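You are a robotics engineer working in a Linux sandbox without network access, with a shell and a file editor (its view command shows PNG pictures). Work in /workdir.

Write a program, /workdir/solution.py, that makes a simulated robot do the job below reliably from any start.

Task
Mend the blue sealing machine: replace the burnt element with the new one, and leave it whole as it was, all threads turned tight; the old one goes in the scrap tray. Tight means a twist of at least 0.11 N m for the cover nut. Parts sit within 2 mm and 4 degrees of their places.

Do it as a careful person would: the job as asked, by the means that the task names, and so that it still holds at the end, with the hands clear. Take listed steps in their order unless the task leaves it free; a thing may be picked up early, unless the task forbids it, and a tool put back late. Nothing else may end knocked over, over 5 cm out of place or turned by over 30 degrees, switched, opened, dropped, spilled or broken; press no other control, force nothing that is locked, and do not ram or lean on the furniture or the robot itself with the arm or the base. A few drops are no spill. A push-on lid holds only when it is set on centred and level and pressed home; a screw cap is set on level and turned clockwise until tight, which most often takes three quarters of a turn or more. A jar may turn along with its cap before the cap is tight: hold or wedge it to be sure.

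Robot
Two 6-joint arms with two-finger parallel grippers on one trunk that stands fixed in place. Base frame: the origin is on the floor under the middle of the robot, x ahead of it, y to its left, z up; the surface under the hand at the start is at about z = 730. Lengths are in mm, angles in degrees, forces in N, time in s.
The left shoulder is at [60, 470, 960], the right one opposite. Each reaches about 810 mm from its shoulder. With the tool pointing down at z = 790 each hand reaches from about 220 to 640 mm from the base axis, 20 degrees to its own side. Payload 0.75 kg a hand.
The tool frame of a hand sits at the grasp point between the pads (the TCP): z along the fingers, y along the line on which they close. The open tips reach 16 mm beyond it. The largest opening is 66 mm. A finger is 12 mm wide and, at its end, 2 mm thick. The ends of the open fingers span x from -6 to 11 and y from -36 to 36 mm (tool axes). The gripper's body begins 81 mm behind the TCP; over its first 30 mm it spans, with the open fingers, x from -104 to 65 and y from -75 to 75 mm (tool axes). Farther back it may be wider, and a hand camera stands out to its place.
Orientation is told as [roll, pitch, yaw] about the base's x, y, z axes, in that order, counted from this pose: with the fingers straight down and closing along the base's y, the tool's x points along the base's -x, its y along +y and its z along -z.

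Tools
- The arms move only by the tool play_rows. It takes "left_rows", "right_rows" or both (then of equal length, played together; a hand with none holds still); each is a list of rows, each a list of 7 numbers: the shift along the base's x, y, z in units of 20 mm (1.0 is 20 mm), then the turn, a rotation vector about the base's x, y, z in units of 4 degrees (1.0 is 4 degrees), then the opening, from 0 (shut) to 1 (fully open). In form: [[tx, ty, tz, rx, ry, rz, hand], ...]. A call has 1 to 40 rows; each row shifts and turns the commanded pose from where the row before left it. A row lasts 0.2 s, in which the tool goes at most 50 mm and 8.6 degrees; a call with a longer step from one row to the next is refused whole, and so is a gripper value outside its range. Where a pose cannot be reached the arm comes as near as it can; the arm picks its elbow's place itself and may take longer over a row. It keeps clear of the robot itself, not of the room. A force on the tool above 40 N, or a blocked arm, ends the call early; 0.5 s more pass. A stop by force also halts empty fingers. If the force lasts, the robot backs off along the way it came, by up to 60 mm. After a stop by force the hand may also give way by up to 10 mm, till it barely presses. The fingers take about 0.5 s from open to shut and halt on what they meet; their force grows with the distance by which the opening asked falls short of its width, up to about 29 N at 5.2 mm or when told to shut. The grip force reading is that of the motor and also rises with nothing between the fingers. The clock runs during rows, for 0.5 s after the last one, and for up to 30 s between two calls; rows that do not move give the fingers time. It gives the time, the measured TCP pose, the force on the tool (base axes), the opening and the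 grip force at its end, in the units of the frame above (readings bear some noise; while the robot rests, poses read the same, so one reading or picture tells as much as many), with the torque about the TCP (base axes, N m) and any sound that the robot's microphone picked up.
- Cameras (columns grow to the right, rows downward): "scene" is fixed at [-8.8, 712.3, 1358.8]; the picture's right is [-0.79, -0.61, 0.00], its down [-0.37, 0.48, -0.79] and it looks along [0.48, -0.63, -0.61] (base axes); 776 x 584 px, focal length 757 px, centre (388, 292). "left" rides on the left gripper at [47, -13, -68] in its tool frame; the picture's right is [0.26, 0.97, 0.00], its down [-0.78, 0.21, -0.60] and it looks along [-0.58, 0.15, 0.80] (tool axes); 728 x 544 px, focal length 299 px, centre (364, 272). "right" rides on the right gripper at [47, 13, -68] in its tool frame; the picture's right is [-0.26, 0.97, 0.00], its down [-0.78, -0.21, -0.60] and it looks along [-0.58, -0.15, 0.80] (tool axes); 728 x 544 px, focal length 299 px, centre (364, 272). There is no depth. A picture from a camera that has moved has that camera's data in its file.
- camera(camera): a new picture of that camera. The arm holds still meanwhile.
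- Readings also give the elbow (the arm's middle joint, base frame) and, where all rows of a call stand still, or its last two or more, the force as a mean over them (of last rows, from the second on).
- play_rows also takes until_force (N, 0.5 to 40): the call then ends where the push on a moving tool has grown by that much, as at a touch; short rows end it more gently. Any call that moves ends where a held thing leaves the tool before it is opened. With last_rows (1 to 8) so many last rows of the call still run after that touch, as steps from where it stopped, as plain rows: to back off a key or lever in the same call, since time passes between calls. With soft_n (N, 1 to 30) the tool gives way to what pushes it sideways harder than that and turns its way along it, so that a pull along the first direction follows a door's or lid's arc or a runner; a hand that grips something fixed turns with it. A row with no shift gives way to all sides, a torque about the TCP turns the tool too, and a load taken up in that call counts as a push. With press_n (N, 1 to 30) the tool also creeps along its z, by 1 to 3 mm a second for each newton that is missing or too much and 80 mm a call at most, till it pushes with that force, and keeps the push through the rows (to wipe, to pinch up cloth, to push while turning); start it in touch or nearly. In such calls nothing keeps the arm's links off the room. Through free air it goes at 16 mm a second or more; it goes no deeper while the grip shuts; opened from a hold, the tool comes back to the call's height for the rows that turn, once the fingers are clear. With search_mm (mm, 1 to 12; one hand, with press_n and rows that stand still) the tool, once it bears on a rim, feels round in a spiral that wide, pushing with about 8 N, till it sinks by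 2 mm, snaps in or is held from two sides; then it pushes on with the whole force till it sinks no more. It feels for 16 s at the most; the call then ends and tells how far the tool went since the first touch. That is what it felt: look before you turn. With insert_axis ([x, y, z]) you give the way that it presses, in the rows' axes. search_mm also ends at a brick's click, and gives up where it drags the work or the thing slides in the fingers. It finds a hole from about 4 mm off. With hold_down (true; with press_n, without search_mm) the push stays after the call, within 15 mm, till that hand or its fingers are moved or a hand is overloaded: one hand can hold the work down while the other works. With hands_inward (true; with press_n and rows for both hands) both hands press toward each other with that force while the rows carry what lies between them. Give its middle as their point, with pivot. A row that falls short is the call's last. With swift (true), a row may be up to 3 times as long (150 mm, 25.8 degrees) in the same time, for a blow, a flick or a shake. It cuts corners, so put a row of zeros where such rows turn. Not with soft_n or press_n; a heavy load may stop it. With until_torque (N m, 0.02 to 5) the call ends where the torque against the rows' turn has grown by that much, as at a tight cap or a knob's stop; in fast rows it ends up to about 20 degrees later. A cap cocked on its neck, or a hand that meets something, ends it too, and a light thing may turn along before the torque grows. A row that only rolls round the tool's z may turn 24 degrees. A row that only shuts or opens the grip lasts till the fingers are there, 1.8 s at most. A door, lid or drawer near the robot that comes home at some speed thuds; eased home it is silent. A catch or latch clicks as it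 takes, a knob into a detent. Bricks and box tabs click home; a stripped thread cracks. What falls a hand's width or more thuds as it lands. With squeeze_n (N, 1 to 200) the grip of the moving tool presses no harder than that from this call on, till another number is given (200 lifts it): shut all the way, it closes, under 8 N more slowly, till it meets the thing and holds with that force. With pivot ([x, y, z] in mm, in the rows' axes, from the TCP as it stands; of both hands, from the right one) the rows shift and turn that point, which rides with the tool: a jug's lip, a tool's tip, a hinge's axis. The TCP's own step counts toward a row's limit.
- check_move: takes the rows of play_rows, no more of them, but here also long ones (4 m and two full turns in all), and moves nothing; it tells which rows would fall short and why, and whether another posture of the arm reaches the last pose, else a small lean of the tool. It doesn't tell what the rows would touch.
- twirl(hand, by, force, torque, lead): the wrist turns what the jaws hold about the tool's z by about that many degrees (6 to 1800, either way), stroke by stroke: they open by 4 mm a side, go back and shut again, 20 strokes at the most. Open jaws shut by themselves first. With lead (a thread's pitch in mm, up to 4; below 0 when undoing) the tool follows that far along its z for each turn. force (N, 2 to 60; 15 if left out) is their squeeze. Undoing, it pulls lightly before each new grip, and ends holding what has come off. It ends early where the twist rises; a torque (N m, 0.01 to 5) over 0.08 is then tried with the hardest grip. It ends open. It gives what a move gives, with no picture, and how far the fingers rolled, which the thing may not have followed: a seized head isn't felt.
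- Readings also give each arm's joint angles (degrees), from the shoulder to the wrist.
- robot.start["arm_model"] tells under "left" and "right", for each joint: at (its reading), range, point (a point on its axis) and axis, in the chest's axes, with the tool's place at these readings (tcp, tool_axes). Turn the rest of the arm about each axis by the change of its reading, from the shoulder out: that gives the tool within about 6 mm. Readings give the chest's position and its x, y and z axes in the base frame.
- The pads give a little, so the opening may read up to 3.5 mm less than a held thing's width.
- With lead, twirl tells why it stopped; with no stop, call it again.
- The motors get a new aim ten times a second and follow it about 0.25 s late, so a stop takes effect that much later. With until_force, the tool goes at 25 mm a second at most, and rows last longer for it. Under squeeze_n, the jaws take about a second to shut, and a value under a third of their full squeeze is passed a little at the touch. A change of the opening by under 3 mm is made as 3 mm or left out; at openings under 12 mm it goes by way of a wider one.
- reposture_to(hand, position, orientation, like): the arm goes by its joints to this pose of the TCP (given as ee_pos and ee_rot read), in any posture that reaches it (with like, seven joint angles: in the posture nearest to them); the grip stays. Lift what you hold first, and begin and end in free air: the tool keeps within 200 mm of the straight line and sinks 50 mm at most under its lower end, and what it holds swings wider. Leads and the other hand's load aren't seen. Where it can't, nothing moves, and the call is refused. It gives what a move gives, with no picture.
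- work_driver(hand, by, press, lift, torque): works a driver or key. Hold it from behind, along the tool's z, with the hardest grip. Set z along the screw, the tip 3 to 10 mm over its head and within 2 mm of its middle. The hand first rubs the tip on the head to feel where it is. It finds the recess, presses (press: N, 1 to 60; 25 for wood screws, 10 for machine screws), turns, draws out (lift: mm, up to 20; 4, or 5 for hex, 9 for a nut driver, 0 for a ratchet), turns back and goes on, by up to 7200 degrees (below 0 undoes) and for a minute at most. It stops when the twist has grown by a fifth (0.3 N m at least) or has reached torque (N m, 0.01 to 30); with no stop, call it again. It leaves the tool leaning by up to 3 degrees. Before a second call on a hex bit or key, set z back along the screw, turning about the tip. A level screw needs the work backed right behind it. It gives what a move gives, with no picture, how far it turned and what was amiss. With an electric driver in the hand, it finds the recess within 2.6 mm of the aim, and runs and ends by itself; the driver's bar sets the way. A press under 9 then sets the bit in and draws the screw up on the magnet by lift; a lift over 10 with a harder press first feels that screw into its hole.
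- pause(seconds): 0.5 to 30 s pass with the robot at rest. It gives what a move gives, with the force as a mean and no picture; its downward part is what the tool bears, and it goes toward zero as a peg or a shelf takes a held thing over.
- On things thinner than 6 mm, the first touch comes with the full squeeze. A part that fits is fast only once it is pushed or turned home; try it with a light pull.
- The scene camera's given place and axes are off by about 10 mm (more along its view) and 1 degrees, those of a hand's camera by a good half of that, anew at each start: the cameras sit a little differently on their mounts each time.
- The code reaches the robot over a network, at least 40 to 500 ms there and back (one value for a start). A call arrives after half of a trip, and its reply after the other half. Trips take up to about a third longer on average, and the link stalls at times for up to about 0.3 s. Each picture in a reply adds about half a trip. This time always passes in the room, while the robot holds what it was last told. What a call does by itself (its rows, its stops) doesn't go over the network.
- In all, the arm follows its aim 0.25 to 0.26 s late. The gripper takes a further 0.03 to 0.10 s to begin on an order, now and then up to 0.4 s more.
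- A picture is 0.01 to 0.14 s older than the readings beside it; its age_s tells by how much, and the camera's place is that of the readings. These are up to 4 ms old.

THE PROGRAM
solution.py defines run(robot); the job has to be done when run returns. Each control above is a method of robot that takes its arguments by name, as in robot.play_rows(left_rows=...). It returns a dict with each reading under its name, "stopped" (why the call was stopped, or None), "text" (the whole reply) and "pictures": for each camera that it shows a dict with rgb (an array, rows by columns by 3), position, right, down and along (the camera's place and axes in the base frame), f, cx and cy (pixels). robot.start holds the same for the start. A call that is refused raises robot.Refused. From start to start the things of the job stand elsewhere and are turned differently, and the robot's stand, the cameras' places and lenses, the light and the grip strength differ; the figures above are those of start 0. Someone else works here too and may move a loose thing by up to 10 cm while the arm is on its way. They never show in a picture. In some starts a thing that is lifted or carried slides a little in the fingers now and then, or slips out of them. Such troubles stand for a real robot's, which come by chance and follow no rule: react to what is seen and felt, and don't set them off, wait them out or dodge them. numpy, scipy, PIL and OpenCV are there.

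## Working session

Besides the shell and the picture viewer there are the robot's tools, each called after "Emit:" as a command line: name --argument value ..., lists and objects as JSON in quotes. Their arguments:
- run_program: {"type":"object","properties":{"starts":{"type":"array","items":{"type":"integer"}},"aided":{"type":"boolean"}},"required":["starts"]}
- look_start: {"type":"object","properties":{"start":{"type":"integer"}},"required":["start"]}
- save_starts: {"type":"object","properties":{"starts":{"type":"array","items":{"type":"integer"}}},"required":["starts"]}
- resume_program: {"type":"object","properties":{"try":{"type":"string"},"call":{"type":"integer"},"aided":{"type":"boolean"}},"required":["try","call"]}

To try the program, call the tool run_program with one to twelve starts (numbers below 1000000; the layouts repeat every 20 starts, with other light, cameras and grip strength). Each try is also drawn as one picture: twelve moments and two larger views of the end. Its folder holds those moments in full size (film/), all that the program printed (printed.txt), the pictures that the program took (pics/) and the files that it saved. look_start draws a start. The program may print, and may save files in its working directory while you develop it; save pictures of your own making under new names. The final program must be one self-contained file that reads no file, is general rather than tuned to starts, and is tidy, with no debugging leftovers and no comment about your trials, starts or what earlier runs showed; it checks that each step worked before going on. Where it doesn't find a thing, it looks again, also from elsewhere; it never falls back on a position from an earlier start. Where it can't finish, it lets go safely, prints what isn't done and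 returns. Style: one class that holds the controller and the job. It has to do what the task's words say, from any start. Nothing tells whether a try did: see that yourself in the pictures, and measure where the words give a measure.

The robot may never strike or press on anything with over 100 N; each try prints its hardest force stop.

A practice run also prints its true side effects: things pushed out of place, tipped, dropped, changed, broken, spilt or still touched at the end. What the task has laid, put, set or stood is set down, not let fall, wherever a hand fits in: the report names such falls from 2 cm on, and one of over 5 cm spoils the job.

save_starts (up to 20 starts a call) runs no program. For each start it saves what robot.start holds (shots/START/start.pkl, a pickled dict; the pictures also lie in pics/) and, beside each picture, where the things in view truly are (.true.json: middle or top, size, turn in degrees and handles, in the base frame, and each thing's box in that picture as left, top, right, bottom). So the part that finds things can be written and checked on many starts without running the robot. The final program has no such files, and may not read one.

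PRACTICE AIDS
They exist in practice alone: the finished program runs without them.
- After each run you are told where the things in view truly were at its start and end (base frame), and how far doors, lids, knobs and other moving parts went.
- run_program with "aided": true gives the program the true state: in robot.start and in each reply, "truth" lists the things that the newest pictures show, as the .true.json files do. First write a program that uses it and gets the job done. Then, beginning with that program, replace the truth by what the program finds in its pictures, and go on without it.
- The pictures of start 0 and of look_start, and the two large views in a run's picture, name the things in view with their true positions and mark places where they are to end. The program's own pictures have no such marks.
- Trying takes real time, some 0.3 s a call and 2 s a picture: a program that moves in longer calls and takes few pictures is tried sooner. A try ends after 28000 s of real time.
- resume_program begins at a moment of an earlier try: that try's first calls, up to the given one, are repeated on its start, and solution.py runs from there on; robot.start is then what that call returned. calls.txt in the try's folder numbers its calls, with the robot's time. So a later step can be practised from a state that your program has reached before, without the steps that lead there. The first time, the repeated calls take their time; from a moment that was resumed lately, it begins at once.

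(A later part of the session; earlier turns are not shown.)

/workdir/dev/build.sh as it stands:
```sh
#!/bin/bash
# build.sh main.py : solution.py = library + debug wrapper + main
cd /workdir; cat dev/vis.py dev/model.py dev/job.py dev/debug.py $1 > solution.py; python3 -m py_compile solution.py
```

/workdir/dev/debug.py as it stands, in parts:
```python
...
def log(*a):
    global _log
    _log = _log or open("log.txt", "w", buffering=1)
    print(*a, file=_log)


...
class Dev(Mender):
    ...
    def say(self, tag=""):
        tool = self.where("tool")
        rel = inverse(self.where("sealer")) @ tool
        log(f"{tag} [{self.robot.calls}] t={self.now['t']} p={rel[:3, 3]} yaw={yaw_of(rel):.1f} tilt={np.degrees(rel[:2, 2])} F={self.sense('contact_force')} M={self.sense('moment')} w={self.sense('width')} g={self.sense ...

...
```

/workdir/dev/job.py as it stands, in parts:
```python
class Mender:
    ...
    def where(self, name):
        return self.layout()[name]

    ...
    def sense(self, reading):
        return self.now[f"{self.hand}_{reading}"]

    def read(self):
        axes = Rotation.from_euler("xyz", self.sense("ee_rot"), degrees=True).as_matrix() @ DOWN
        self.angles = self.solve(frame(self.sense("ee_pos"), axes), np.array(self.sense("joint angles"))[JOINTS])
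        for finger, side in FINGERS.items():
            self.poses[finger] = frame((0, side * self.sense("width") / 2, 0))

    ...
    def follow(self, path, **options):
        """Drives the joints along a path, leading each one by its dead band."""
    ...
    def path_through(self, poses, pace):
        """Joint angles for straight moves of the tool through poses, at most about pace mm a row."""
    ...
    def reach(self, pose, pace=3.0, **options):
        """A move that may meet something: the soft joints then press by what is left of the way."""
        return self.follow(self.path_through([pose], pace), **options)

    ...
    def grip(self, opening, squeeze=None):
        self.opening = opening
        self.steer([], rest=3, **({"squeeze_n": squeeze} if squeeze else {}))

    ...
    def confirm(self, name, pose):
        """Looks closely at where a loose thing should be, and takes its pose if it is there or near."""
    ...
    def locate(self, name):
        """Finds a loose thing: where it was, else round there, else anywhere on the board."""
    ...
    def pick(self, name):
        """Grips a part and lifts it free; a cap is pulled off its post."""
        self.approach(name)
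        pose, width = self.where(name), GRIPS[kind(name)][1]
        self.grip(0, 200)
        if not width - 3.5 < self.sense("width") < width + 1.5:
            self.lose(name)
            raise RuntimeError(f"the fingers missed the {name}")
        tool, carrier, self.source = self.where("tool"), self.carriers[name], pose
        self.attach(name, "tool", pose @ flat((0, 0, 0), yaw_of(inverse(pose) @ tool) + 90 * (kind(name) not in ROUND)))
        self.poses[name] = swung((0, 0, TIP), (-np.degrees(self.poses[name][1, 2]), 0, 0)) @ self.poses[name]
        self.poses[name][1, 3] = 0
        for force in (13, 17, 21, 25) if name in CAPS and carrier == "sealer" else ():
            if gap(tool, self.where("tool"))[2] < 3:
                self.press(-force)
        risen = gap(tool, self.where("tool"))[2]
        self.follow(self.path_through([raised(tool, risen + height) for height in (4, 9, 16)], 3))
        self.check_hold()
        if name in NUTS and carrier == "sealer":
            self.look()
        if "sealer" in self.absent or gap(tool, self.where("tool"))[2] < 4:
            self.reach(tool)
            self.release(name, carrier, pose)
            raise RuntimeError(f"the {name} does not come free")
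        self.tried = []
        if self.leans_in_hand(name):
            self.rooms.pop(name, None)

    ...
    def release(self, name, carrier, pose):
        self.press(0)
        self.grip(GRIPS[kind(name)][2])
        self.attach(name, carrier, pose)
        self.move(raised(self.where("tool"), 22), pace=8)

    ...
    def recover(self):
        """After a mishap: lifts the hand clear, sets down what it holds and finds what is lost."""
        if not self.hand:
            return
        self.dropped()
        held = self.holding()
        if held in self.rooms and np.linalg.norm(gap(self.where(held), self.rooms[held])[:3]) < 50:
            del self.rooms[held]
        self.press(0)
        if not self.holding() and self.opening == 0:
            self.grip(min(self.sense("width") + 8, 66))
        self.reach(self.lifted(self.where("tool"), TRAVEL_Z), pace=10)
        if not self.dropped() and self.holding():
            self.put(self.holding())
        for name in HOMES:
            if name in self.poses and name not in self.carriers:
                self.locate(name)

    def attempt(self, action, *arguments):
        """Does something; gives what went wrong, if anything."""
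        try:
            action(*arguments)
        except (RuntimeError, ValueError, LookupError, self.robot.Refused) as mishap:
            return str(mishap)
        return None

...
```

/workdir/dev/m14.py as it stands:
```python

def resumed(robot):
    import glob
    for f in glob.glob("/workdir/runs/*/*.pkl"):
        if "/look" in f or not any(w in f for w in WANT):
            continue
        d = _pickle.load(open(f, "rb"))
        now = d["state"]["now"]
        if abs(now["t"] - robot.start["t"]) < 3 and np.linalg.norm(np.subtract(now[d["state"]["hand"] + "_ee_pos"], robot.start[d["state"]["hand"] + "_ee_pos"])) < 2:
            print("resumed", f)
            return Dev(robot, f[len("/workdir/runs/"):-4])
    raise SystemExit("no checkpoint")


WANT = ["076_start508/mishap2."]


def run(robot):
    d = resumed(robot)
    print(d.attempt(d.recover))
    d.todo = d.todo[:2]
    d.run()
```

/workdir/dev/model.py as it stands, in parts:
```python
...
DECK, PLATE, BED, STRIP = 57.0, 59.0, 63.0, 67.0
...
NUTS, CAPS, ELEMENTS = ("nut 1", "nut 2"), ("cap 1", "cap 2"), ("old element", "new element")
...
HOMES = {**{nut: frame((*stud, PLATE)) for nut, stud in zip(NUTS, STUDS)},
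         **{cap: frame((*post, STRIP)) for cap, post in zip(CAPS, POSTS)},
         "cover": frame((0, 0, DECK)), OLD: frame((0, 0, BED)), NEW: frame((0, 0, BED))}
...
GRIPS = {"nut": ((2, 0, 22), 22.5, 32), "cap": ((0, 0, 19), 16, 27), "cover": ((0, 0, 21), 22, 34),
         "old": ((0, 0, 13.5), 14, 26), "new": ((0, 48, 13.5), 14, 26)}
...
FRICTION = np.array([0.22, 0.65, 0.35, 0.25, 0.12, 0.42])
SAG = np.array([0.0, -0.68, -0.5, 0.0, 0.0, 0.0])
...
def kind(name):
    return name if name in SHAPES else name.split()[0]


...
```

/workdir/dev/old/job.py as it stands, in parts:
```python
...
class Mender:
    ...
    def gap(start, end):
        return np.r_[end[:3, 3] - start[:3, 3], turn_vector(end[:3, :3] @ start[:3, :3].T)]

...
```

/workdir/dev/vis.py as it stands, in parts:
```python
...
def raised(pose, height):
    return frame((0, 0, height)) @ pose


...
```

View /tmp/a.png

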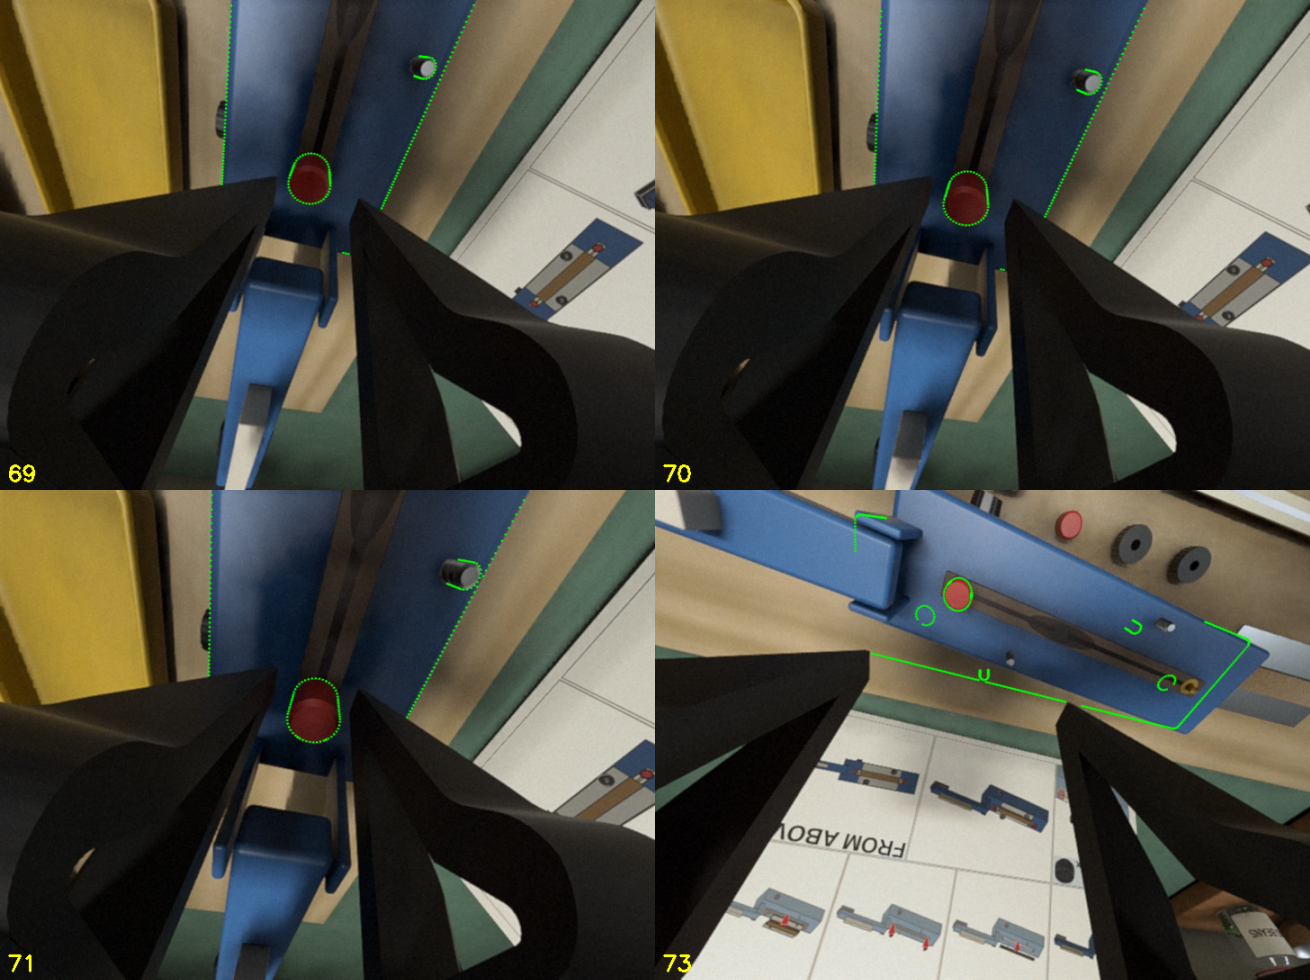

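```bash
cd /workdir; cat > /tmp/fz.py <<'E'
import re,glob,collections
h=collections.Counter();big=[]
for f in sorted(glob.glob('runs/0[5-9]*_start*/log.txt')):
    last=''
    for l in open(f):
        if l.startswith('== checkpoint'): last=l.split()[2]
        m=re.search(r'\. \[(\d+)\].*p=\[(.*?)\].*tilt=\[(.*?)\] F=\[(.*?)\] M=\[(.*?)\] w=([\d.]+) g=([\d.]+)',l)
        if m:
            F=[float(v) for v in m[4].split(',')]
            if float(m[7])>12 and float(m[6])>8:
                h[int(F[2]//1)]+=1
                if F[2]<-9.5: big.append((f[5:-8],last,m[1],F,m[6],m[2]))
print(sorted((k,v) for k,v in h.items() if k<-4))
for b in big: print(*b)
E
python3 /tmp/fz.py | cut -c1-250
```

```text
[(-26, 1), (-24, 1), (-18, 1), (-16, 1), (-14, 1), (-13, 1), (-12, 1), (-10, 5), (-9, 18), (-8, 60), (-7, 247), (-6, 840), (-5, 889)]
071_start417 fit_cover 568 [-0.4, 0.2, -11.2] 20.6 -25.61  43.21  84.13
080_start703 park_nut1 247 [1.6, -5.4, -15.1] 20.6  25.84 -42.12  88.43
080_start724 park_cap1 318 [1.6, -2.7, -9.8] 15.0   0.97 -88.69  83.2 
080_start724 park_cap1 319 [2.5, -2.3, -12.6] 15.0   1.36 -88.29  83.7 
080_start724 park_cap1 320 [6.2, -6.7, -24.0] 15.0  -1.35 -86.58  87.86
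080_start724 mishap1 323 [8.6, -10.0, -26.0] 15.2  -9.44 -75.29 109.86
080_start724 mishap1 324 [-2.0, -1.6, -9.7] 15.3 -12.51 -71.74 118.85
080_start724 mishap2 326 [-2.0, 4.1, -18.0] 15.1 -12.27 -66.37 129.77
080_start724 mishap5 369 [3.8, -7.0, -13.2] 14.8 -25.06 -71.94  81.89
080_start724 mishap5 370 [4.6, -6.0, -9.7] 14.8 -20.03 -72.    82.14
```

```bash
cd /workdir; python3 - <<'E'
s=open('dev/job.py').read()
s=s.replace('''        pose, width = self.where(name), GRIPS[kind(name)][1]
        self.grip(0, 200)
''','''        pose, width, self.replies = self.where(name), GRIPS[kind(name)][1], ""
        self.grip(0, 200)
''')
s=s.replace('''        if "sealer" in self.absent or gap(tool, self.where("tool"))[2] < 4:
''','''        stuck = name in CAPS and "pop" not in self.replies and self.sense("contact_force")[2] < -10
        if stuck or "sealer" in self.absent or gap(tool, self.where("tool"))[2] < 4:
''')
s=s.replace('''        for name in HOMES:
            if name in self.poses and name not in self.carriers:
                self.locate(name)
''','''        lost = [name for name in HOMES if name in self.poses and name not in self.carriers]
        if lost:
            self.confirm("sealer", raised(self.where("sealer"), DECK))
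        for name in lost:
            self.locate(name)
''')
open('dev/job.py','w').write(s)
m=open('dev/m14.py').read()
m=m[:m.index('WANT = [')]+'''WANT = ["080_start724/park_cap1.", "080_start724/mishap3."]


def run(robot):
    d = resumed(robot)
    if "cap 2" not in d.carriers:
        print(d.attempt(d.recover))
    d.todo = d.todo[:2]
    d.run()
'''
open('dev/m15.py','w').write(m)
E
bash dev/build.sh dev/m15.py
```

```text
(no output)
```

Emit:
resume_program --try "080_start724" --call 301 --aided true

```text
start 724: the program ran to its end; ended at 677 s after 57 calls; force stops 0; side effects: none; picture: runs/081_start724/film.png
truly, at the start (base frame, mm): new element middle [265.0, 250.0, 756.0], turned -90.0 degrees; non-stick cover middle [380.0, 140.0, 803.0], turned -90.0 degrees; terminal cap middle [380.0, 228.0, 815.0], turned -90.0 degrees; terminal cap middle [380.0, 52.0, 815.0], turned -90.0 degrees; cover nut middle [352.0, 182.0, 807.0], turned -90.0 degrees; cover nut middle [408.0, 98.0, 807.0], turned -90.0 degrees; burnt element middle [380.0, 140.0, 805.0], turned -90.0 degrees; scrap tray top [260.0, -30.0, 744.0], turned -90.0 degrees; sealing machine arm middle [380.0, -113.0, 843.0], turned to 178.0 degrees (shut 0.0, open 178.0); blue sealing machine middle [376.0, 140.0, 794.0], turned -90.0 degrees; scrap tray middle [260.0, -30.0, 751.0], turned -90.0 degrees; sealer repair work board middle [305.0, 120.0, 742.0], turned -90.0 degrees; sealer repair leaflet middle [615.0, 116.0, 863.0], turned -92.0 degrees
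truly, at the end (base frame, mm): new element middle [265.0, 250.0, 756.0], turned -90.0 degrees; non-stick cover middle [368.0, 378.0, 746.0], turned -90.0 degrees; terminal cap middle [308.0, 130.0, 748.0], turned -91.0 degrees; terminal cap middle [305.0, 273.0, 748.0], turned 1.0 degrees; cover nut middle [306.0, 178.0, 748.0], turned 150.0 degrees; cover nut middle [306.0, 227.0, 748.0], turned 151.0 degrees; burnt element middle [262.0, -30.0, 746.0], turned -90.0 degrees; scrap tray top [260.0, -30.0, 744.0], turned -90.0 degrees; blue sealing machine middle [375.0, 140.0, 794.0], turned -90.0 degrees; sealer repair work board middle [305.0, 120.0, 742.0], turned -90.0 degrees; sealing machine arm middle [381.0, -113.0, 843.0], turned to 178.0 degrees (shut 0.0, open 178.0); sealer repair leaflet middle [615.0, 116.0, 863.0], turned -92.0 degrees; scrap tray middle [260.0, -30.0, 751.0], turned -90.0 degrees
truly, parts that move: sealing machine arm turns from 0 (shut) to 178 (open) degrees: 178 at the start, 178 to 178 on the way, 178 at the end; kitchen scale tare button slides from 0 (shut) to 2 (open) mm: -0 at the start, -0 to -0 on the way, -0 at the end
resumed /workdir/runs/080_start724/park_cap1.pkl
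The sealer is mended.
```

```bash
cd /workdir; head -40 runs/081_start724/log.txt | cut -c1-210
```

```text
      . [302] t=566.1 p=[-72.65 -10.59 145.47] yaw=0.1 tilt=[ 0.53 -0.39] F=[-0.4, -0.1, -4.6] M=[-0.04, -0.06, 0.01] w=27.1 g=0.1 lag=[-0.29 -1.01 -0.14 -0.17 -0.12  0.97] sag=[-0.17 -0.22  0.2  -0.17 -0.35  1
      . [303] t=569.0 p=[-155.55   40.19  222.67] yaw=0.5 tilt=[ 0.16 -0.64] F=[3.9, -6.0, -0.7] M=[-0.04, -0.07, -0.13] w=66.0 g=0.0 lag=[ 0.1  -0.43  0.33 -0.15  0.18  1.03] sag=[-0.17 -0.22  0.2  -0.17 -0.35
look 67 [304] board:0.89/94[ 0.06 -0.08 -0.05] sealer:0.89/94[ 0.64 -0.95  0.29]
      . [305] t=574.2 p=[  8.3    2.1  144.86] yaw=-0.1 tilt=[-0.31  0.5 ] F=[-7.2, 6.8, -0.2] M=[-0.1, -0.02, 0.13] w=66.0 g=0.0 lag=[-0.36  0.35 -0.38 -0.3  -0.28  0.58] sag=[-0.17 -0.22  0.2  -0.17 -0.14  1.
look 68 [306] board:0.93/326[-0.34  0.06  0.17] sealer:0.93/326[-0.7   0.56 -0.05]
      . [307] t=580.5 p=[  2.26 -88.96 109.96] yaw=-89.5 tilt=[-0.18 -0.  ] F=[0.9, -1.5, 3.7] M=[0.09, 0.06, 0.11] w=26.9 g=0.0 lag=[ 0.26 -0.29  1.29 -0.12 -0.72  0.32] sag=[-0.17 -0.22  0.17 -0.17 -0.14  1.0
look 69 [308] board:0.99/157[-0.38  0.22  0.11] sealer:0.99/157[-0.35  0.27 -0.03]
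      . [309] t=582.0 p=[ -0.39 -88.09  94.43] yaw=-90.4 tilt=[-0.27  0.65] F=[-0.1, -0.8, 3.4] M=[0.06, 0.13, 0.14] w=26.9 g=0.0 lag=[ 0.15 -0.55  1.85 -0.25 -1.06  0.52] sag=[-0.16 -0.22  0.74 -0.17 -0.4   0.
      . [310] t=583.2 p=[ -3.45 -86.31  89.8 ] yaw=-90.0 tilt=[-0.88  0.72] F=[8.5, -11.1, -2.7] M=[0.13, 0.02, -0.13] w=26.9 g=0.0 lag=[-0.27 -1.83  1.42 -0.22 -0.87  1.12] sag=[-0.16 -0.22  1.3  -0.17 -0.74  
      . [311] t=584.5 p=[ -1.47 -85.51  96.95] yaw=-90.2 tilt=[-0.07  0.66] F=[0.7, -2.1, -4.5] M=[-0.14, -0.01, -0.01] w=26.9 g=0.1 lag=[-0.36 -1.87  0.61 -0.09 -0.81  0.66] sag=[-0.16 -0.98  1.3  -0.17 -0.74 
look 70 [312] board:0.96/156[-0.48  0.24 -0.14] sealer:0.96/156[ 0.3   0.07 -0.03]
      . [313] t=586.0 p=[  0.11 -87.57  88.14] yaw=-90.0 tilt=[ 0.43 -0.43] F=[1.8, -1.8, 2.6] M=[0.11, 0.04, -0.1] w=26.9 g=0.1 lag=[-0.35  0.1   0.47  0.14 -0.28  1.18] sag=[-0.16 -1.02  1.16 -0.17 -0.74  0.9
      . [314] t=587.2 p=[ -2.61 -85.57  82.04] yaw=-89.8 tilt=[-0.72  0.61] F=[-5.3, 7.2, 1.3] M=[0.05, 0.09, -0.11] w=26.9 g=0.1 lag=[-0.29 -0.16  0.16 -0.07 -0.63  1.1 ] sag=[-0.16 -0.75  1.02 -0.17 -0.6   0.
      . [315] t=588.5 p=[  0.38 -86.95  83.96] yaw=-90.2 tilt=[-0.01  0.45] F=[-1.6, 2.2, -3.4] M=[0.07, -0.06, 0.12] w=26.9 g=0.0 lag=[-0.22 -1.5   0.32 -0.07 -0.84  0.48] sag=[-0.16 -0.75  0.71 -0.17 -0.6   0
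look 71 [316] board:0.93/154[-0.16  0.1  -0.01] sealer:0.93/154[-0.39 -0.44  0.03]
      . [317] t=590.1 p=[  0.43 -87.22  83.53] yaw=-90.4 tilt=[0.23 0.5 ] F=[5.8, -8.4, 0.0] M=[0.12, 0.16, -0.01] w=15.1 g=24.2 lag=[-0.27 -1.46  0.27 -0.05 -0.69  0.52] sag=[-0.16 -0.75  0.71 -0.17 -0.6   0.9
   [318] heard: pop
      . [318] t=591.4 p=[  0.62 -87.72  87.35] yaw=-90.4 tilt=[0.23 0.4 ] F=[-1.4, 0.7, -5.6] M=[-0.04, -0.05, 0.07] w=15.1 g=23.8 lag=[-0.16 -1.96  0.17 -0.4  -0.99  0.97] sag=[-0.16 -0.75  0.71 -0.17 -0.6   0
      . [319] t=594.2 p=[  1.88 -88.13 104.94] yaw=-90.3 tilt=[0.74 0.12] F=[-0.1, -0.5, -4.9] M=[-0.1, -0.04, 0.09] w=15.1 g=24.2 lag=[-0.15 -1.73  0.06 -0.19 -0.25  0.82] sag=[-0.16 -0.75  0.71 -0.17 -0.6   0
      . [320] t=601.4 p=[-74.18 133.65  41.  ] yaw=-0.1 tilt=[ 0.23 -0.85] F=[0.6, -0.4, 2.8] M=[0.12, 0.02, 0.0] w=15.1 g=24.2 lag=[-0.08  0.7   0.38 -0.32 -0.39  0.85] sag=[-0.16 -0.75  0.71 -0.17 -0.6   0.94
look 72 [321] board:0.86/57[ 0.01 -0.16  0.14] sealer:0.86/57[ 2.37 -0.67  0.13] cap 2:0.50/31[-0.08 -0.01 -0.18]
      . [322] t=603.1 p=[-76.9  135.22  21.56] yaw=-0.2 tilt=[-0.75 -0.03] F=[-4.0, 2.1, 1.9] M=[0.07, 0.08, 0.14] w=15.1 g=24.2 lag=[-0.31  0.58 -0.12 -0.26 -0.37  0.8 ] sag=[-0.16 -0.15  0.71 -0.17 -0.6   0.9
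      . [323] t=604.9 p=[-74.87 134.07  16.  ] yaw=-0.2 tilt=[-0.74 -0.13] F=[-6.6, 3.3, 8.1] M=[0.15, 0.06, 0.1] w=15.1 g=23.9 lag=[-0.04  0.8   0.15 -0.88 -0.98  1.84] sag=[-0.16 -0.15  0.43 -0.17 -0.6   0.94
      . [324] t=606.1 p=[-74.36 133.59  16.11] yaw=-0.1 tilt=[-0.73 -0.33] F=[0.6, -0.9, -0.7] M=[0.06, 0.08, 0.09] w=15.1 g=24.2 lag=[-0.08 -0.16  0.48 -0.46 -0.52  1.17] sag=[-0.16 -0.15  0.43 -0.17 -0.6   0.
      . [325] t=607.5 p=[-73.57 134.08  16.01] yaw=-0.3 tilt=[-0.53 -0.22] F=[1.5, -1.2, -1.8] M=[0.05, 0.07, -0.05] w=27.1 g=0.0 lag=[-0.05 -0.18  0.49 -0.06 -0.42  1.06] sag=[-0.16 -0.15  0.43 -0.17 -0.6   0.
      . [326] t=609.4 p=[-72.16 132.61  40.02] yaw=-0.3 tilt=[ 0.08 -0.7 ] F=[1.2, -1.4, -4.6] M=[-0.06, -0.11, -0.14] w=27.1 g=0.1 lag=[-0.21 -0.37 -0.05 -0.5   0.07  1.34] sag=[-0.16 -0.15  0.43 -0.17 -0.6   
look 73 [327] board:0.80/110[ 0.2  -0.16  0.15] sealer:0.79/69[ 1.55 -0.71  0.08] cap 2:0.83/41[ 0.6  -1.45  0.02]
   truth new(265,250,756;-90;0) cover(368,378,746;-90;0) cap(308,130,748;-91;0) cap(305,273,748;1;0) nut(306,178,748;150;0) nut(306,227,748;151;0) old(380,140,805;-90;0) sealer(375,140,794;-90;0) tray(260,-30,7
== checkpoint park_cap2 327 609.4
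      . [328] t=612.0 p=[-72.57 134.01 146.69] yaw=-0.0 tilt=[ 0.25 -0.54] F=[0.8, -0.5, -3.5] M=[0.07, 0.0, -0.11] w=27.1 g=0.1 lag=[-0.35 -0.4  -0.17 -0.22 -0.18  0.97] sag=[-0.16 -0.15  0.43 -0.17 -0.25  0.9
      . [329] t=617.0 p=[-106.89 -170.57  185.46] yaw=0.1 tilt=[-0.23  0.77] F=[-6.0, 14.4, -1.9] M=[-0.1, -0.05, -0.1] w=66.0 g=0.1 lag=[ 0.33 -0.45  0.69 -0.4  -0.65  1.47] sag=[-0.16 -0.15  0.38 -0.17 -0.25 
look 74 [330] board:0.84/271[-1.21  0.2  -0.32] sealer:0.54/48[1.05 1.37 0.17] tray:0.91/223[ 0.    0.36 -0.12  0.05]
      . [331] t=621.3 p=[  9.37  -1.68 141.69] yaw=-0.3 tilt=[0.22 0.16] F=[7.7, -7.7, -1.6] M=[0.03, 0.11, 0.12] w=66.0 g=0.0 lag=[-0.43 -1.15  0.6  -0.2  -0.17  0.48] sag=[-0.09 -0.15  0.38 -0.17 -0.33  0.94]
look 75 [332] board:0.92/305[-0.5  -0.02  0.17] sealer:0.92/305[0.76 0.16 0.1 ]
      . [333] t=627.7 p=[  0.79   0.49 101.25] yaw=-89.8 tilt=[-0.17 -0.07] F=[1.4, -1.2, 3.2] M=[0.1, 0.04, 0.09] w=26.0 g=0.1 lag=[ 0.17  0.05  0.81 -0.19 -0.5   0.51] sag=[-0.09 -0.3   0.38 -0.17 -0.33  0.94
look 76 [334] board:0.77/154[-0.49 -0.16  0.09] sealer:0.77/154[-0.11 -0.51 -0.14]
      . [335] t=629.4 p=[ 0.65  0.08 90.08] yaw=-90.2 tilt=[0.14 0.4 ] F=[0.7, -0.4, 3.0] M=[0.03, 0.06, 0.13] w=26.0 g=0.0 lag=[ 0.07 -0.06  1.1  -0.05 -0.76  0.36] sag=[-0.09 -0.3   0.38 -0.17 -0.33  0.94] q=
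look 77 [336] board:0.82/149[-0.43 -0.08  0.13] sealer:0.82/149[-0.36  0.34 -0.  ]
      . [337] t=630.9 p=[-0.06  0.74 74.84] yaw=-90.3 tilt=[-0.02  0.31] F=[0.4, -1.0, 3.3] M=[0.08, 0.02, 0.02] w=26.0 g=0.1 lag=[-0.3  -0.06  1.11  0.25 -0.79  0.49] sag=[-0.09 -0.3   0.55 -0.17 -0.44  0.94] 
      . [338] t=632.2 p=[-1.15  0.64 73.83] yaw=-89.7 tilt=[-0.22  0.19] F=[4.7, -4.5, -3.1] M=[-0.09, -0.04, -0.09] w=26.0 g=0.1 lag=[-0.34 -1.39  0.94  0.22 -0.67  0.87] sag=[-0.09 -0.3   0.56 -0.17 -0.47  0.
```

```bash
cd /workdir; python3 - <<'E'
m=open('dev/m14.py').read()
m=m[:m.index('WANT = [')]+'''WANT = ["080_start724/park_cap1."]


def run(robot):
    d = resumed(robot)
    usual = GRIPS["cap"]
    GRIPS["cap"] = ((0, 0, 14.5), 16, 27)
    print("low grip:", d.attempt(d.park, "cap 2"))
    GRIPS["cap"] = usual
    print(d.attempt(d.recover))
    d.todo = d.todo[:1]
    d.run()
'''
open('dev/m15.py','w').write(m)
E
bash dev/build.sh dev/m15.py
```

```text
(no output)
```

Emit:
resume_program --try "080_start724" --call 301 --aided true

```text
start 724: the program ran to its end; ended at 618 s after 29 calls; force stops 0; side effects: none; picture: runs/082_start724/film.png
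truly, at the start (base frame, mm): new element middle [265.0, 250.0, 756.0], turned -90.0 degrees; non-stick cover middle [380.0, 140.0, 803.0], turned -90.0 degrees; terminal cap middle [380.0, 228.0, 815.0], turned -90.0 degrees; terminal cap middle [380.0, 52.0, 815.0], turned -90.0 degrees; cover nut middle [352.0, 182.0, 807.0], turned -90.0 degrees; cover nut middle [408.0, 98.0, 807.0], turned -90.0 degrees; burnt element middle [380.0, 140.0, 805.0], turned -90.0 degrees; scrap tray top [260.0, -30.0, 744.0], turned -90.0 degrees; sealing machine arm middle [380.0, -113.0, 843.0], turned to 178.0 degrees (shut 0.0, open 178.0); blue sealing machine middle [376.0, 140.0, 794.0], turned -90.0 degrees; scrap tray middle [260.0, -30.0, 751.0], turned -90.0 degrees; sealer repair work board middle [305.0, 120.0, 742.0], turned -90.0 degrees; sealer repair leaflet middle [615.0, 116.0, 863.0], turned -92.0 degrees
truly, at the end (base frame, mm): new element middle [265.0, 250.0, 756.0], turned -90.0 degrees; non-stick cover middle [368.0, 378.0, 746.0], turned -90.0 degrees; terminal cap middle [308.0, 130.0, 748.0], turned -91.0 degrees; terminal cap middle [305.0, 275.0, 748.0], turned 1.0 degrees; cover nut middle [306.0, 178.0, 748.0], turned 150.0 degrees; cover nut middle [306.0, 227.0, 748.0], turned 151.0 degrees; burnt element middle [380.0, 140.0, 805.0], turned -90.0 degrees; scrap tray top [260.0, -30.0, 744.0], turned -90.0 degrees; blue sealing machine middle [375.0, 140.0, 794.0], turned -90.0 degrees; sealer repair work board middle [305.0, 120.0, 742.0], turned -90.0 degrees; sealing machine arm middle [381.0, -113.0, 843.0], turned to 178.0 degrees (shut 0.0, open 178.0); sealer repair leaflet middle [615.0, 116.0, 863.0], turned -92.0 degrees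; scrap tray middle [260.0, -30.0, 751.0], turned -90.0 degrees
truly, parts that move: sealing machine arm turns from 0 (shut) to 178 (open) degrees: 178 at the start, 178 to 178 on the way, 178 at the end
resumed /workdir/runs/080_start724/park_cap1.pkl
low grip: None
None
The sealer is mended.
```

```bash
cd /workdir; head -60 runs/082_start724/log.txt | cut -c1-150
```

```text
      . [302] t=566.1 p=[-72.85 -10.39 145.57] yaw=0.1 tilt=[ 0.53 -0.39] F=[-1.0, -0.3, -5.0] M=[-0.07, -0.07, 0.01] w=27.1 g=0.0 lag=[-0.3  -0.96 -0
      . [303] t=568.9 p=[-155.15   39.8   222.87] yaw=0.5 tilt=[ 0.16 -0.74] F=[5.2, -5.0, -0.3] M=[-0.01, -0.03, -0.15] w=66.0 g=0.1 lag=[ 0.16 -0.46
look 67 [304] board:0.89/95[ 0.18 -0.04 -0.07] sealer:0.89/95[ 0.53 -1.53  0.28]
      . [305] t=574.0 p=[  8.54   1.37 145.44] yaw=0.1 tilt=[-0.22  0.36] F=[-8.0, 6.5, -0.6] M=[-0.08, -0.03, 0.13] w=66.0 g=0.0 lag=[-0.33  0.36 -0.
look 68 [306] board:0.94/328[0.01 0.04 0.17] sealer:0.94/328[-0.59  1.15 -0.03]
      . [307] t=580.5 p=[  1.35 -89.42 107.04] yaw=-90.3 tilt=[-0.37  0.13] F=[0.3, -1.1, 2.8] M=[0.11, 0.01, 0.12] w=26.9 g=0.0 lag=[ 0.21 -0.28  1.6
look 69 [308] board:0.94/157[-0.53  0.24  0.03] sealer:0.94/157[-0.18  0.14 -0.1 ]
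      . [309] t=582.0 p=[ -0.11 -87.65  88.4 ] yaw=-90.2 tilt=[-0.06  0.84] F=[1.2, -2.0, 3.1] M=[0.0, 0.11, -0.06] w=26.9 g=0.0 lag=[ 0.05 -0.64  2.1
      . [310] t=583.2 p=[ -3.19 -86.48  85.28] yaw=-90.2 tilt=[-0.76  0.81] F=[7.3, -10.7, -1.8] M=[0.07, -0.03, 0.08] w=26.9 g=0.0 lag=[-0.36 -1.89  
      . [311] t=584.5 p=[  0.7  -87.66  95.99] yaw=-90.2 tilt=[ 0.58 -0.03] F=[7.2, -10.6, -2.5] M=[0.04, 0.09, -0.1] w=26.9 g=0.0 lag=[-0.45 -1.61  0
look 70 [312] board:0.95/155[-0.35  0.2  -0.06] sealer:0.95/155[ 0.06 -0.09  0.04]
      . [313] t=586.0 p=[ -1.74 -86.47  82.29] yaw=-89.7 tilt=[-0.22 -0.03] F=[0.5, -1.7, 2.9] M=[0.13, 0.0, -0.11] w=26.9 g=0.0 lag=[-0.42 -0.13  0.9
      . [314] t=587.2 p=[ -1.74 -84.47  78.14] yaw=-90.2 tilt=[-0.34  0.67] F=[-4.4, 4.8, 1.1] M=[0.04, 0.13, 0.14] w=26.9 g=0.2 lag=[-0.23 -0.15  0.3
      . [315] t=588.5 p=[  1.14 -88.54  82.29] yaw=-90.1 tilt=[ 0.09 -0.01] F=[-6.9, 7.9, 1.5] M=[-0.05, -0.08, -0.13] w=26.9 g=0.0 lag=[-0.08 -0.65  
look 71 [316] board:0.95/153[-0.15  0.08  0.1 ] sealer:0.95/153[ 0.02 -0.   -0.06]
      . [317] t=590.1 p=[ -0.02 -89.12  81.8 ] yaw=-89.8 tilt=[0.26 0.01] F=[1.9, -0.9, 3.8] M=[0.13, 0.11, -0.11] w=15.0 g=24.2 lag=[-0.17 -0.54  0.4
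   [318] heard: pop
      . [318] t=591.4 p=[  0.76 -89.63  85.62] yaw=-89.8 tilt=[ 0.56 -0.07] F=[0.9, -1.4, -5.2] M=[-0.1, -0.04, -0.02] w=15.0 g=24.1 lag=[-0.23 -2.15 
      . [319] t=594.2 p=[  1.29 -92.33 105.82] yaw=-89.8 tilt=[ 0.59 -0.77] F=[-0.8, 0.2, -4.0] M=[-0.05, -0.12, 0.07] w=15.0 g=23.6 lag=[-0.34 -1.95 
      . [320] t=601.4 p=[-72.28 131.77  39.93] yaw=0.1 tilt=[ 0.96 -1.29] F=[0.6, -0.4, 3.7] M=[0.12, 0.08, 0.03] w=15.0 g=23.9 lag=[-0.01  0.64  0.49
look 72 [321] board:0.84/57[ 0.02 -0.17  0.11] sealer:0.84/57[ 2.17 -0.9   0.2 ] cap 2:0.66/31[-0.01  0.03 -0.05]
      . [322] t=603.0 p=[-75.14 135.32  21.65] yaw=-0.3 tilt=[-0.07  0.01] F=[-4.5, 2.4, 2.3] M=[0.11, 0.05, 0.02] w=15.0 g=24.2 lag=[-0.16  0.7  -0.0
      . [323] t=604.9 p=[-73.23 133.87  15.37] yaw=-0.3 tilt=[-0.08  0.11] F=[-4.4, 3.6, 8.2] M=[0.11, 0.07, 0.05] w=15.0 g=24.6 lag=[-0.04  0.79  0.2
      . [324] t=606.1 p=[-73.11 133.8   15.37] yaw=-0.2 tilt=[-0.27 -0.09] F=[1.0, -0.4, 0.5] M=[0.15, 0.09, 0.08] w=15.0 g=23.9 lag=[ 0.01 -0.17  0.5
      . [325] t=607.5 p=[-72.42 134.68  15.78] yaw=-0.3 tilt=[0.02 0.12] F=[0.1, 0.8, -1.2] M=[-0.01, 0.02, -0.01] w=26.9 g=0.0 lag=[-0.01 -0.06  0.48
      . [326] t=609.4 p=[-71.2  133.82  38.25] yaw=-0.4 tilt=[ 0.43 -0.17] F=[0.1, 0.3, -4.4] M=[-0.1, -0.06, -0.06] w=26.9 g=0.1 lag=[-0.14 -0.69  0.
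look 73 [327] board:0.80/110[-0.04 -0.2   0.16] sealer:0.77/68[ 1.22 -1.07  0.17] cap 2:0.83/41[ 0.86 -0.26  0.02]
   truth new(265,250,756;-90;0) cover(368,378,746;-90;0) cap(308,130,748;-91;0) cap(305,275,748;1;0) nut(306,178,748;150;0) nut(306,227,748;151;0) old
== checkpoint park_cap2 327 609.4
      . [328] t=610.9 p=[-71.23 133.8   38.52] yaw=-0.4 tilt=[ 0.48 -0.14] F=[0.3, -0.3, -1.4] M=[-0.04, -0.09, 0.0] w=26.9 g=0.0 lag=[-0.17 -0.11  0.
      . [329] t=614.9 p=[-71.22 135.84 144.41] yaw=-0.2 tilt=[0.83 0.03] F=[0.0, -0.7, -4.3] M=[-0.1, -0.03, -0.01] w=26.9 g=0.1 lag=[-0.3  -0.56 -0.2
   truth new(265,250,756;-90;0) cover(368,378,746;-90;0) cap(308,130,748;-91;0) cap(305,275,748;1;0) nut(306,178,748;150;0) nut(306,227,748;151;0) old
== checkpoint park_cap2 329 614.9
      . [330] t=618.4 p=[-19.32  -0.24 237.51] yaw=0.2 tilt=[-0.11  0.09] F=[-6.4, 8.3, -3.3] M=[-0.08, -0.02, -0.1] w=26.9 g=0.2 lag=[ 0.1   0.2  -0.
```

```bash
cd /workdir; cat > dev/m15.py <<'E'


def run(robot):
    d = Dev(robot, "080_start724/mishap1")
    d.now = dict(robot.start)
    d.read()
    d.aim, d.adrift = d.angles + SAG + np.array([-0.27, -3.65, -0.64, 0.07, -0.76, 0.86]), False
    d.lag = np.clip(d.aim - d.angles - d.sag, -FRICTION, FRICTION)
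    d.say("start")
    tool = raised(d.where("tool"), -0.9)
    d.follow(d.path_through([raised(tool, 0.9 + height) for height in (4, 9, 16)], 3))
    print("force", d.sense("contact_force"), "pop" in d.replies)
    if "pop" not in d.replies:
        d.reach(tool)
        d.release("cap 2", "sealer", d.source)
        print(d.attempt(d.recover))
        d.todo = d.todo[:1]
        d.run()
E
bash dev/build.sh dev/m15.py
```

```text
(no output)
```

Emit:
resume_program --try "080_start724" --call 319 --aided true

```text
start 724: the program ran to its end; ended at 825 s after 139 calls; force stops 0; side effects: none; picture: runs/083_start724/film.png
truly, at the start (base frame, mm): new element middle [265.0, 250.0, 756.0], turned -90.0 degrees; non-stick cover middle [380.0, 140.0, 803.0], turned -90.0 degrees; terminal cap middle [380.0, 228.0, 815.0], turned -90.0 degrees; terminal cap middle [380.0, 52.0, 815.0], turned -90.0 degrees; cover nut middle [352.0, 182.0, 807.0], turned -90.0 degrees; cover nut middle [408.0, 98.0, 807.0], turned -90.0 degrees; burnt element middle [380.0, 140.0, 805.0], turned -90.0 degrees; scrap tray top [260.0, -30.0, 744.0], turned -90.0 degrees; sealing machine arm middle [380.0, -113.0, 843.0], turned to 178.0 degrees (shut 0.0, open 178.0); blue sealing machine middle [376.0, 140.0, 794.0], turned -90.0 degrees; scrap tray middle [260.0, -30.0, 751.0], turned -90.0 degrees; sealer repair work board middle [305.0, 120.0, 742.0], turned -90.0 degrees; sealer repair leaflet middle [615.0, 116.0, 863.0], turned -92.0 degrees
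truly, at the end (base frame, mm): new element middle [265.0, 250.0, 756.0], turned -90.0 degrees; non-stick cover middle [368.0, 378.0, 746.0], turned -90.0 degrees; terminal cap middle [308.0, 131.0, 748.0], turned -91.0 degrees; terminal cap middle [379.0, 50.0, 815.0], turned -77.0 degrees; cover nut middle [306.0, 178.0, 748.0], turned 150.0 degrees; cover nut middle [306.0, 227.0, 748.0], turned 151.0 degrees; burnt element middle [379.0, 139.0, 805.0], turned -90.0 degrees; scrap tray top [260.0, -30.0, 744.0], turned -90.0 degrees; blue sealing machine middle [375.0, 138.0, 794.0], turned -90.0 degrees; sealing machine arm middle [379.0, -114.0, 843.0], turned to 178.0 degrees (shut 0.0, open 178.0); sealer repair work board middle [305.0, 120.0, 742.0], turned -90.0 degrees; scrap tray middle [260.0, -30.0, 751.0], turned -90.0 degrees; sealer repair leaflet middle [615.0, 116.0, 863.0], turned -92.0 degrees
truly, parts that move: sealing machine arm turns from 0 (shut) to 178 (open) degrees: 178 at the start, 178 to 178 on the way, 178 at the end
force [4.5, -5.3, -22.6] False
None
mishap t=638 call 348 park cap 2 the cap 2 does not come free
mishap t=675 call 370 park cap 2 the cap 2 does not come free
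mishap t=710 call 391 park cap 2 the cap 2 does not come free
mishap t=747 call 413 park cap 2 the cap 2 does not come free
mishap t=785 call 436 park cap 2 the cap 2 does not come free
mishap t=822 call 458 park cap 2 the cap 2 does not come free
Stopped because the cap 2 does not come free. Not done: park cap 2
```

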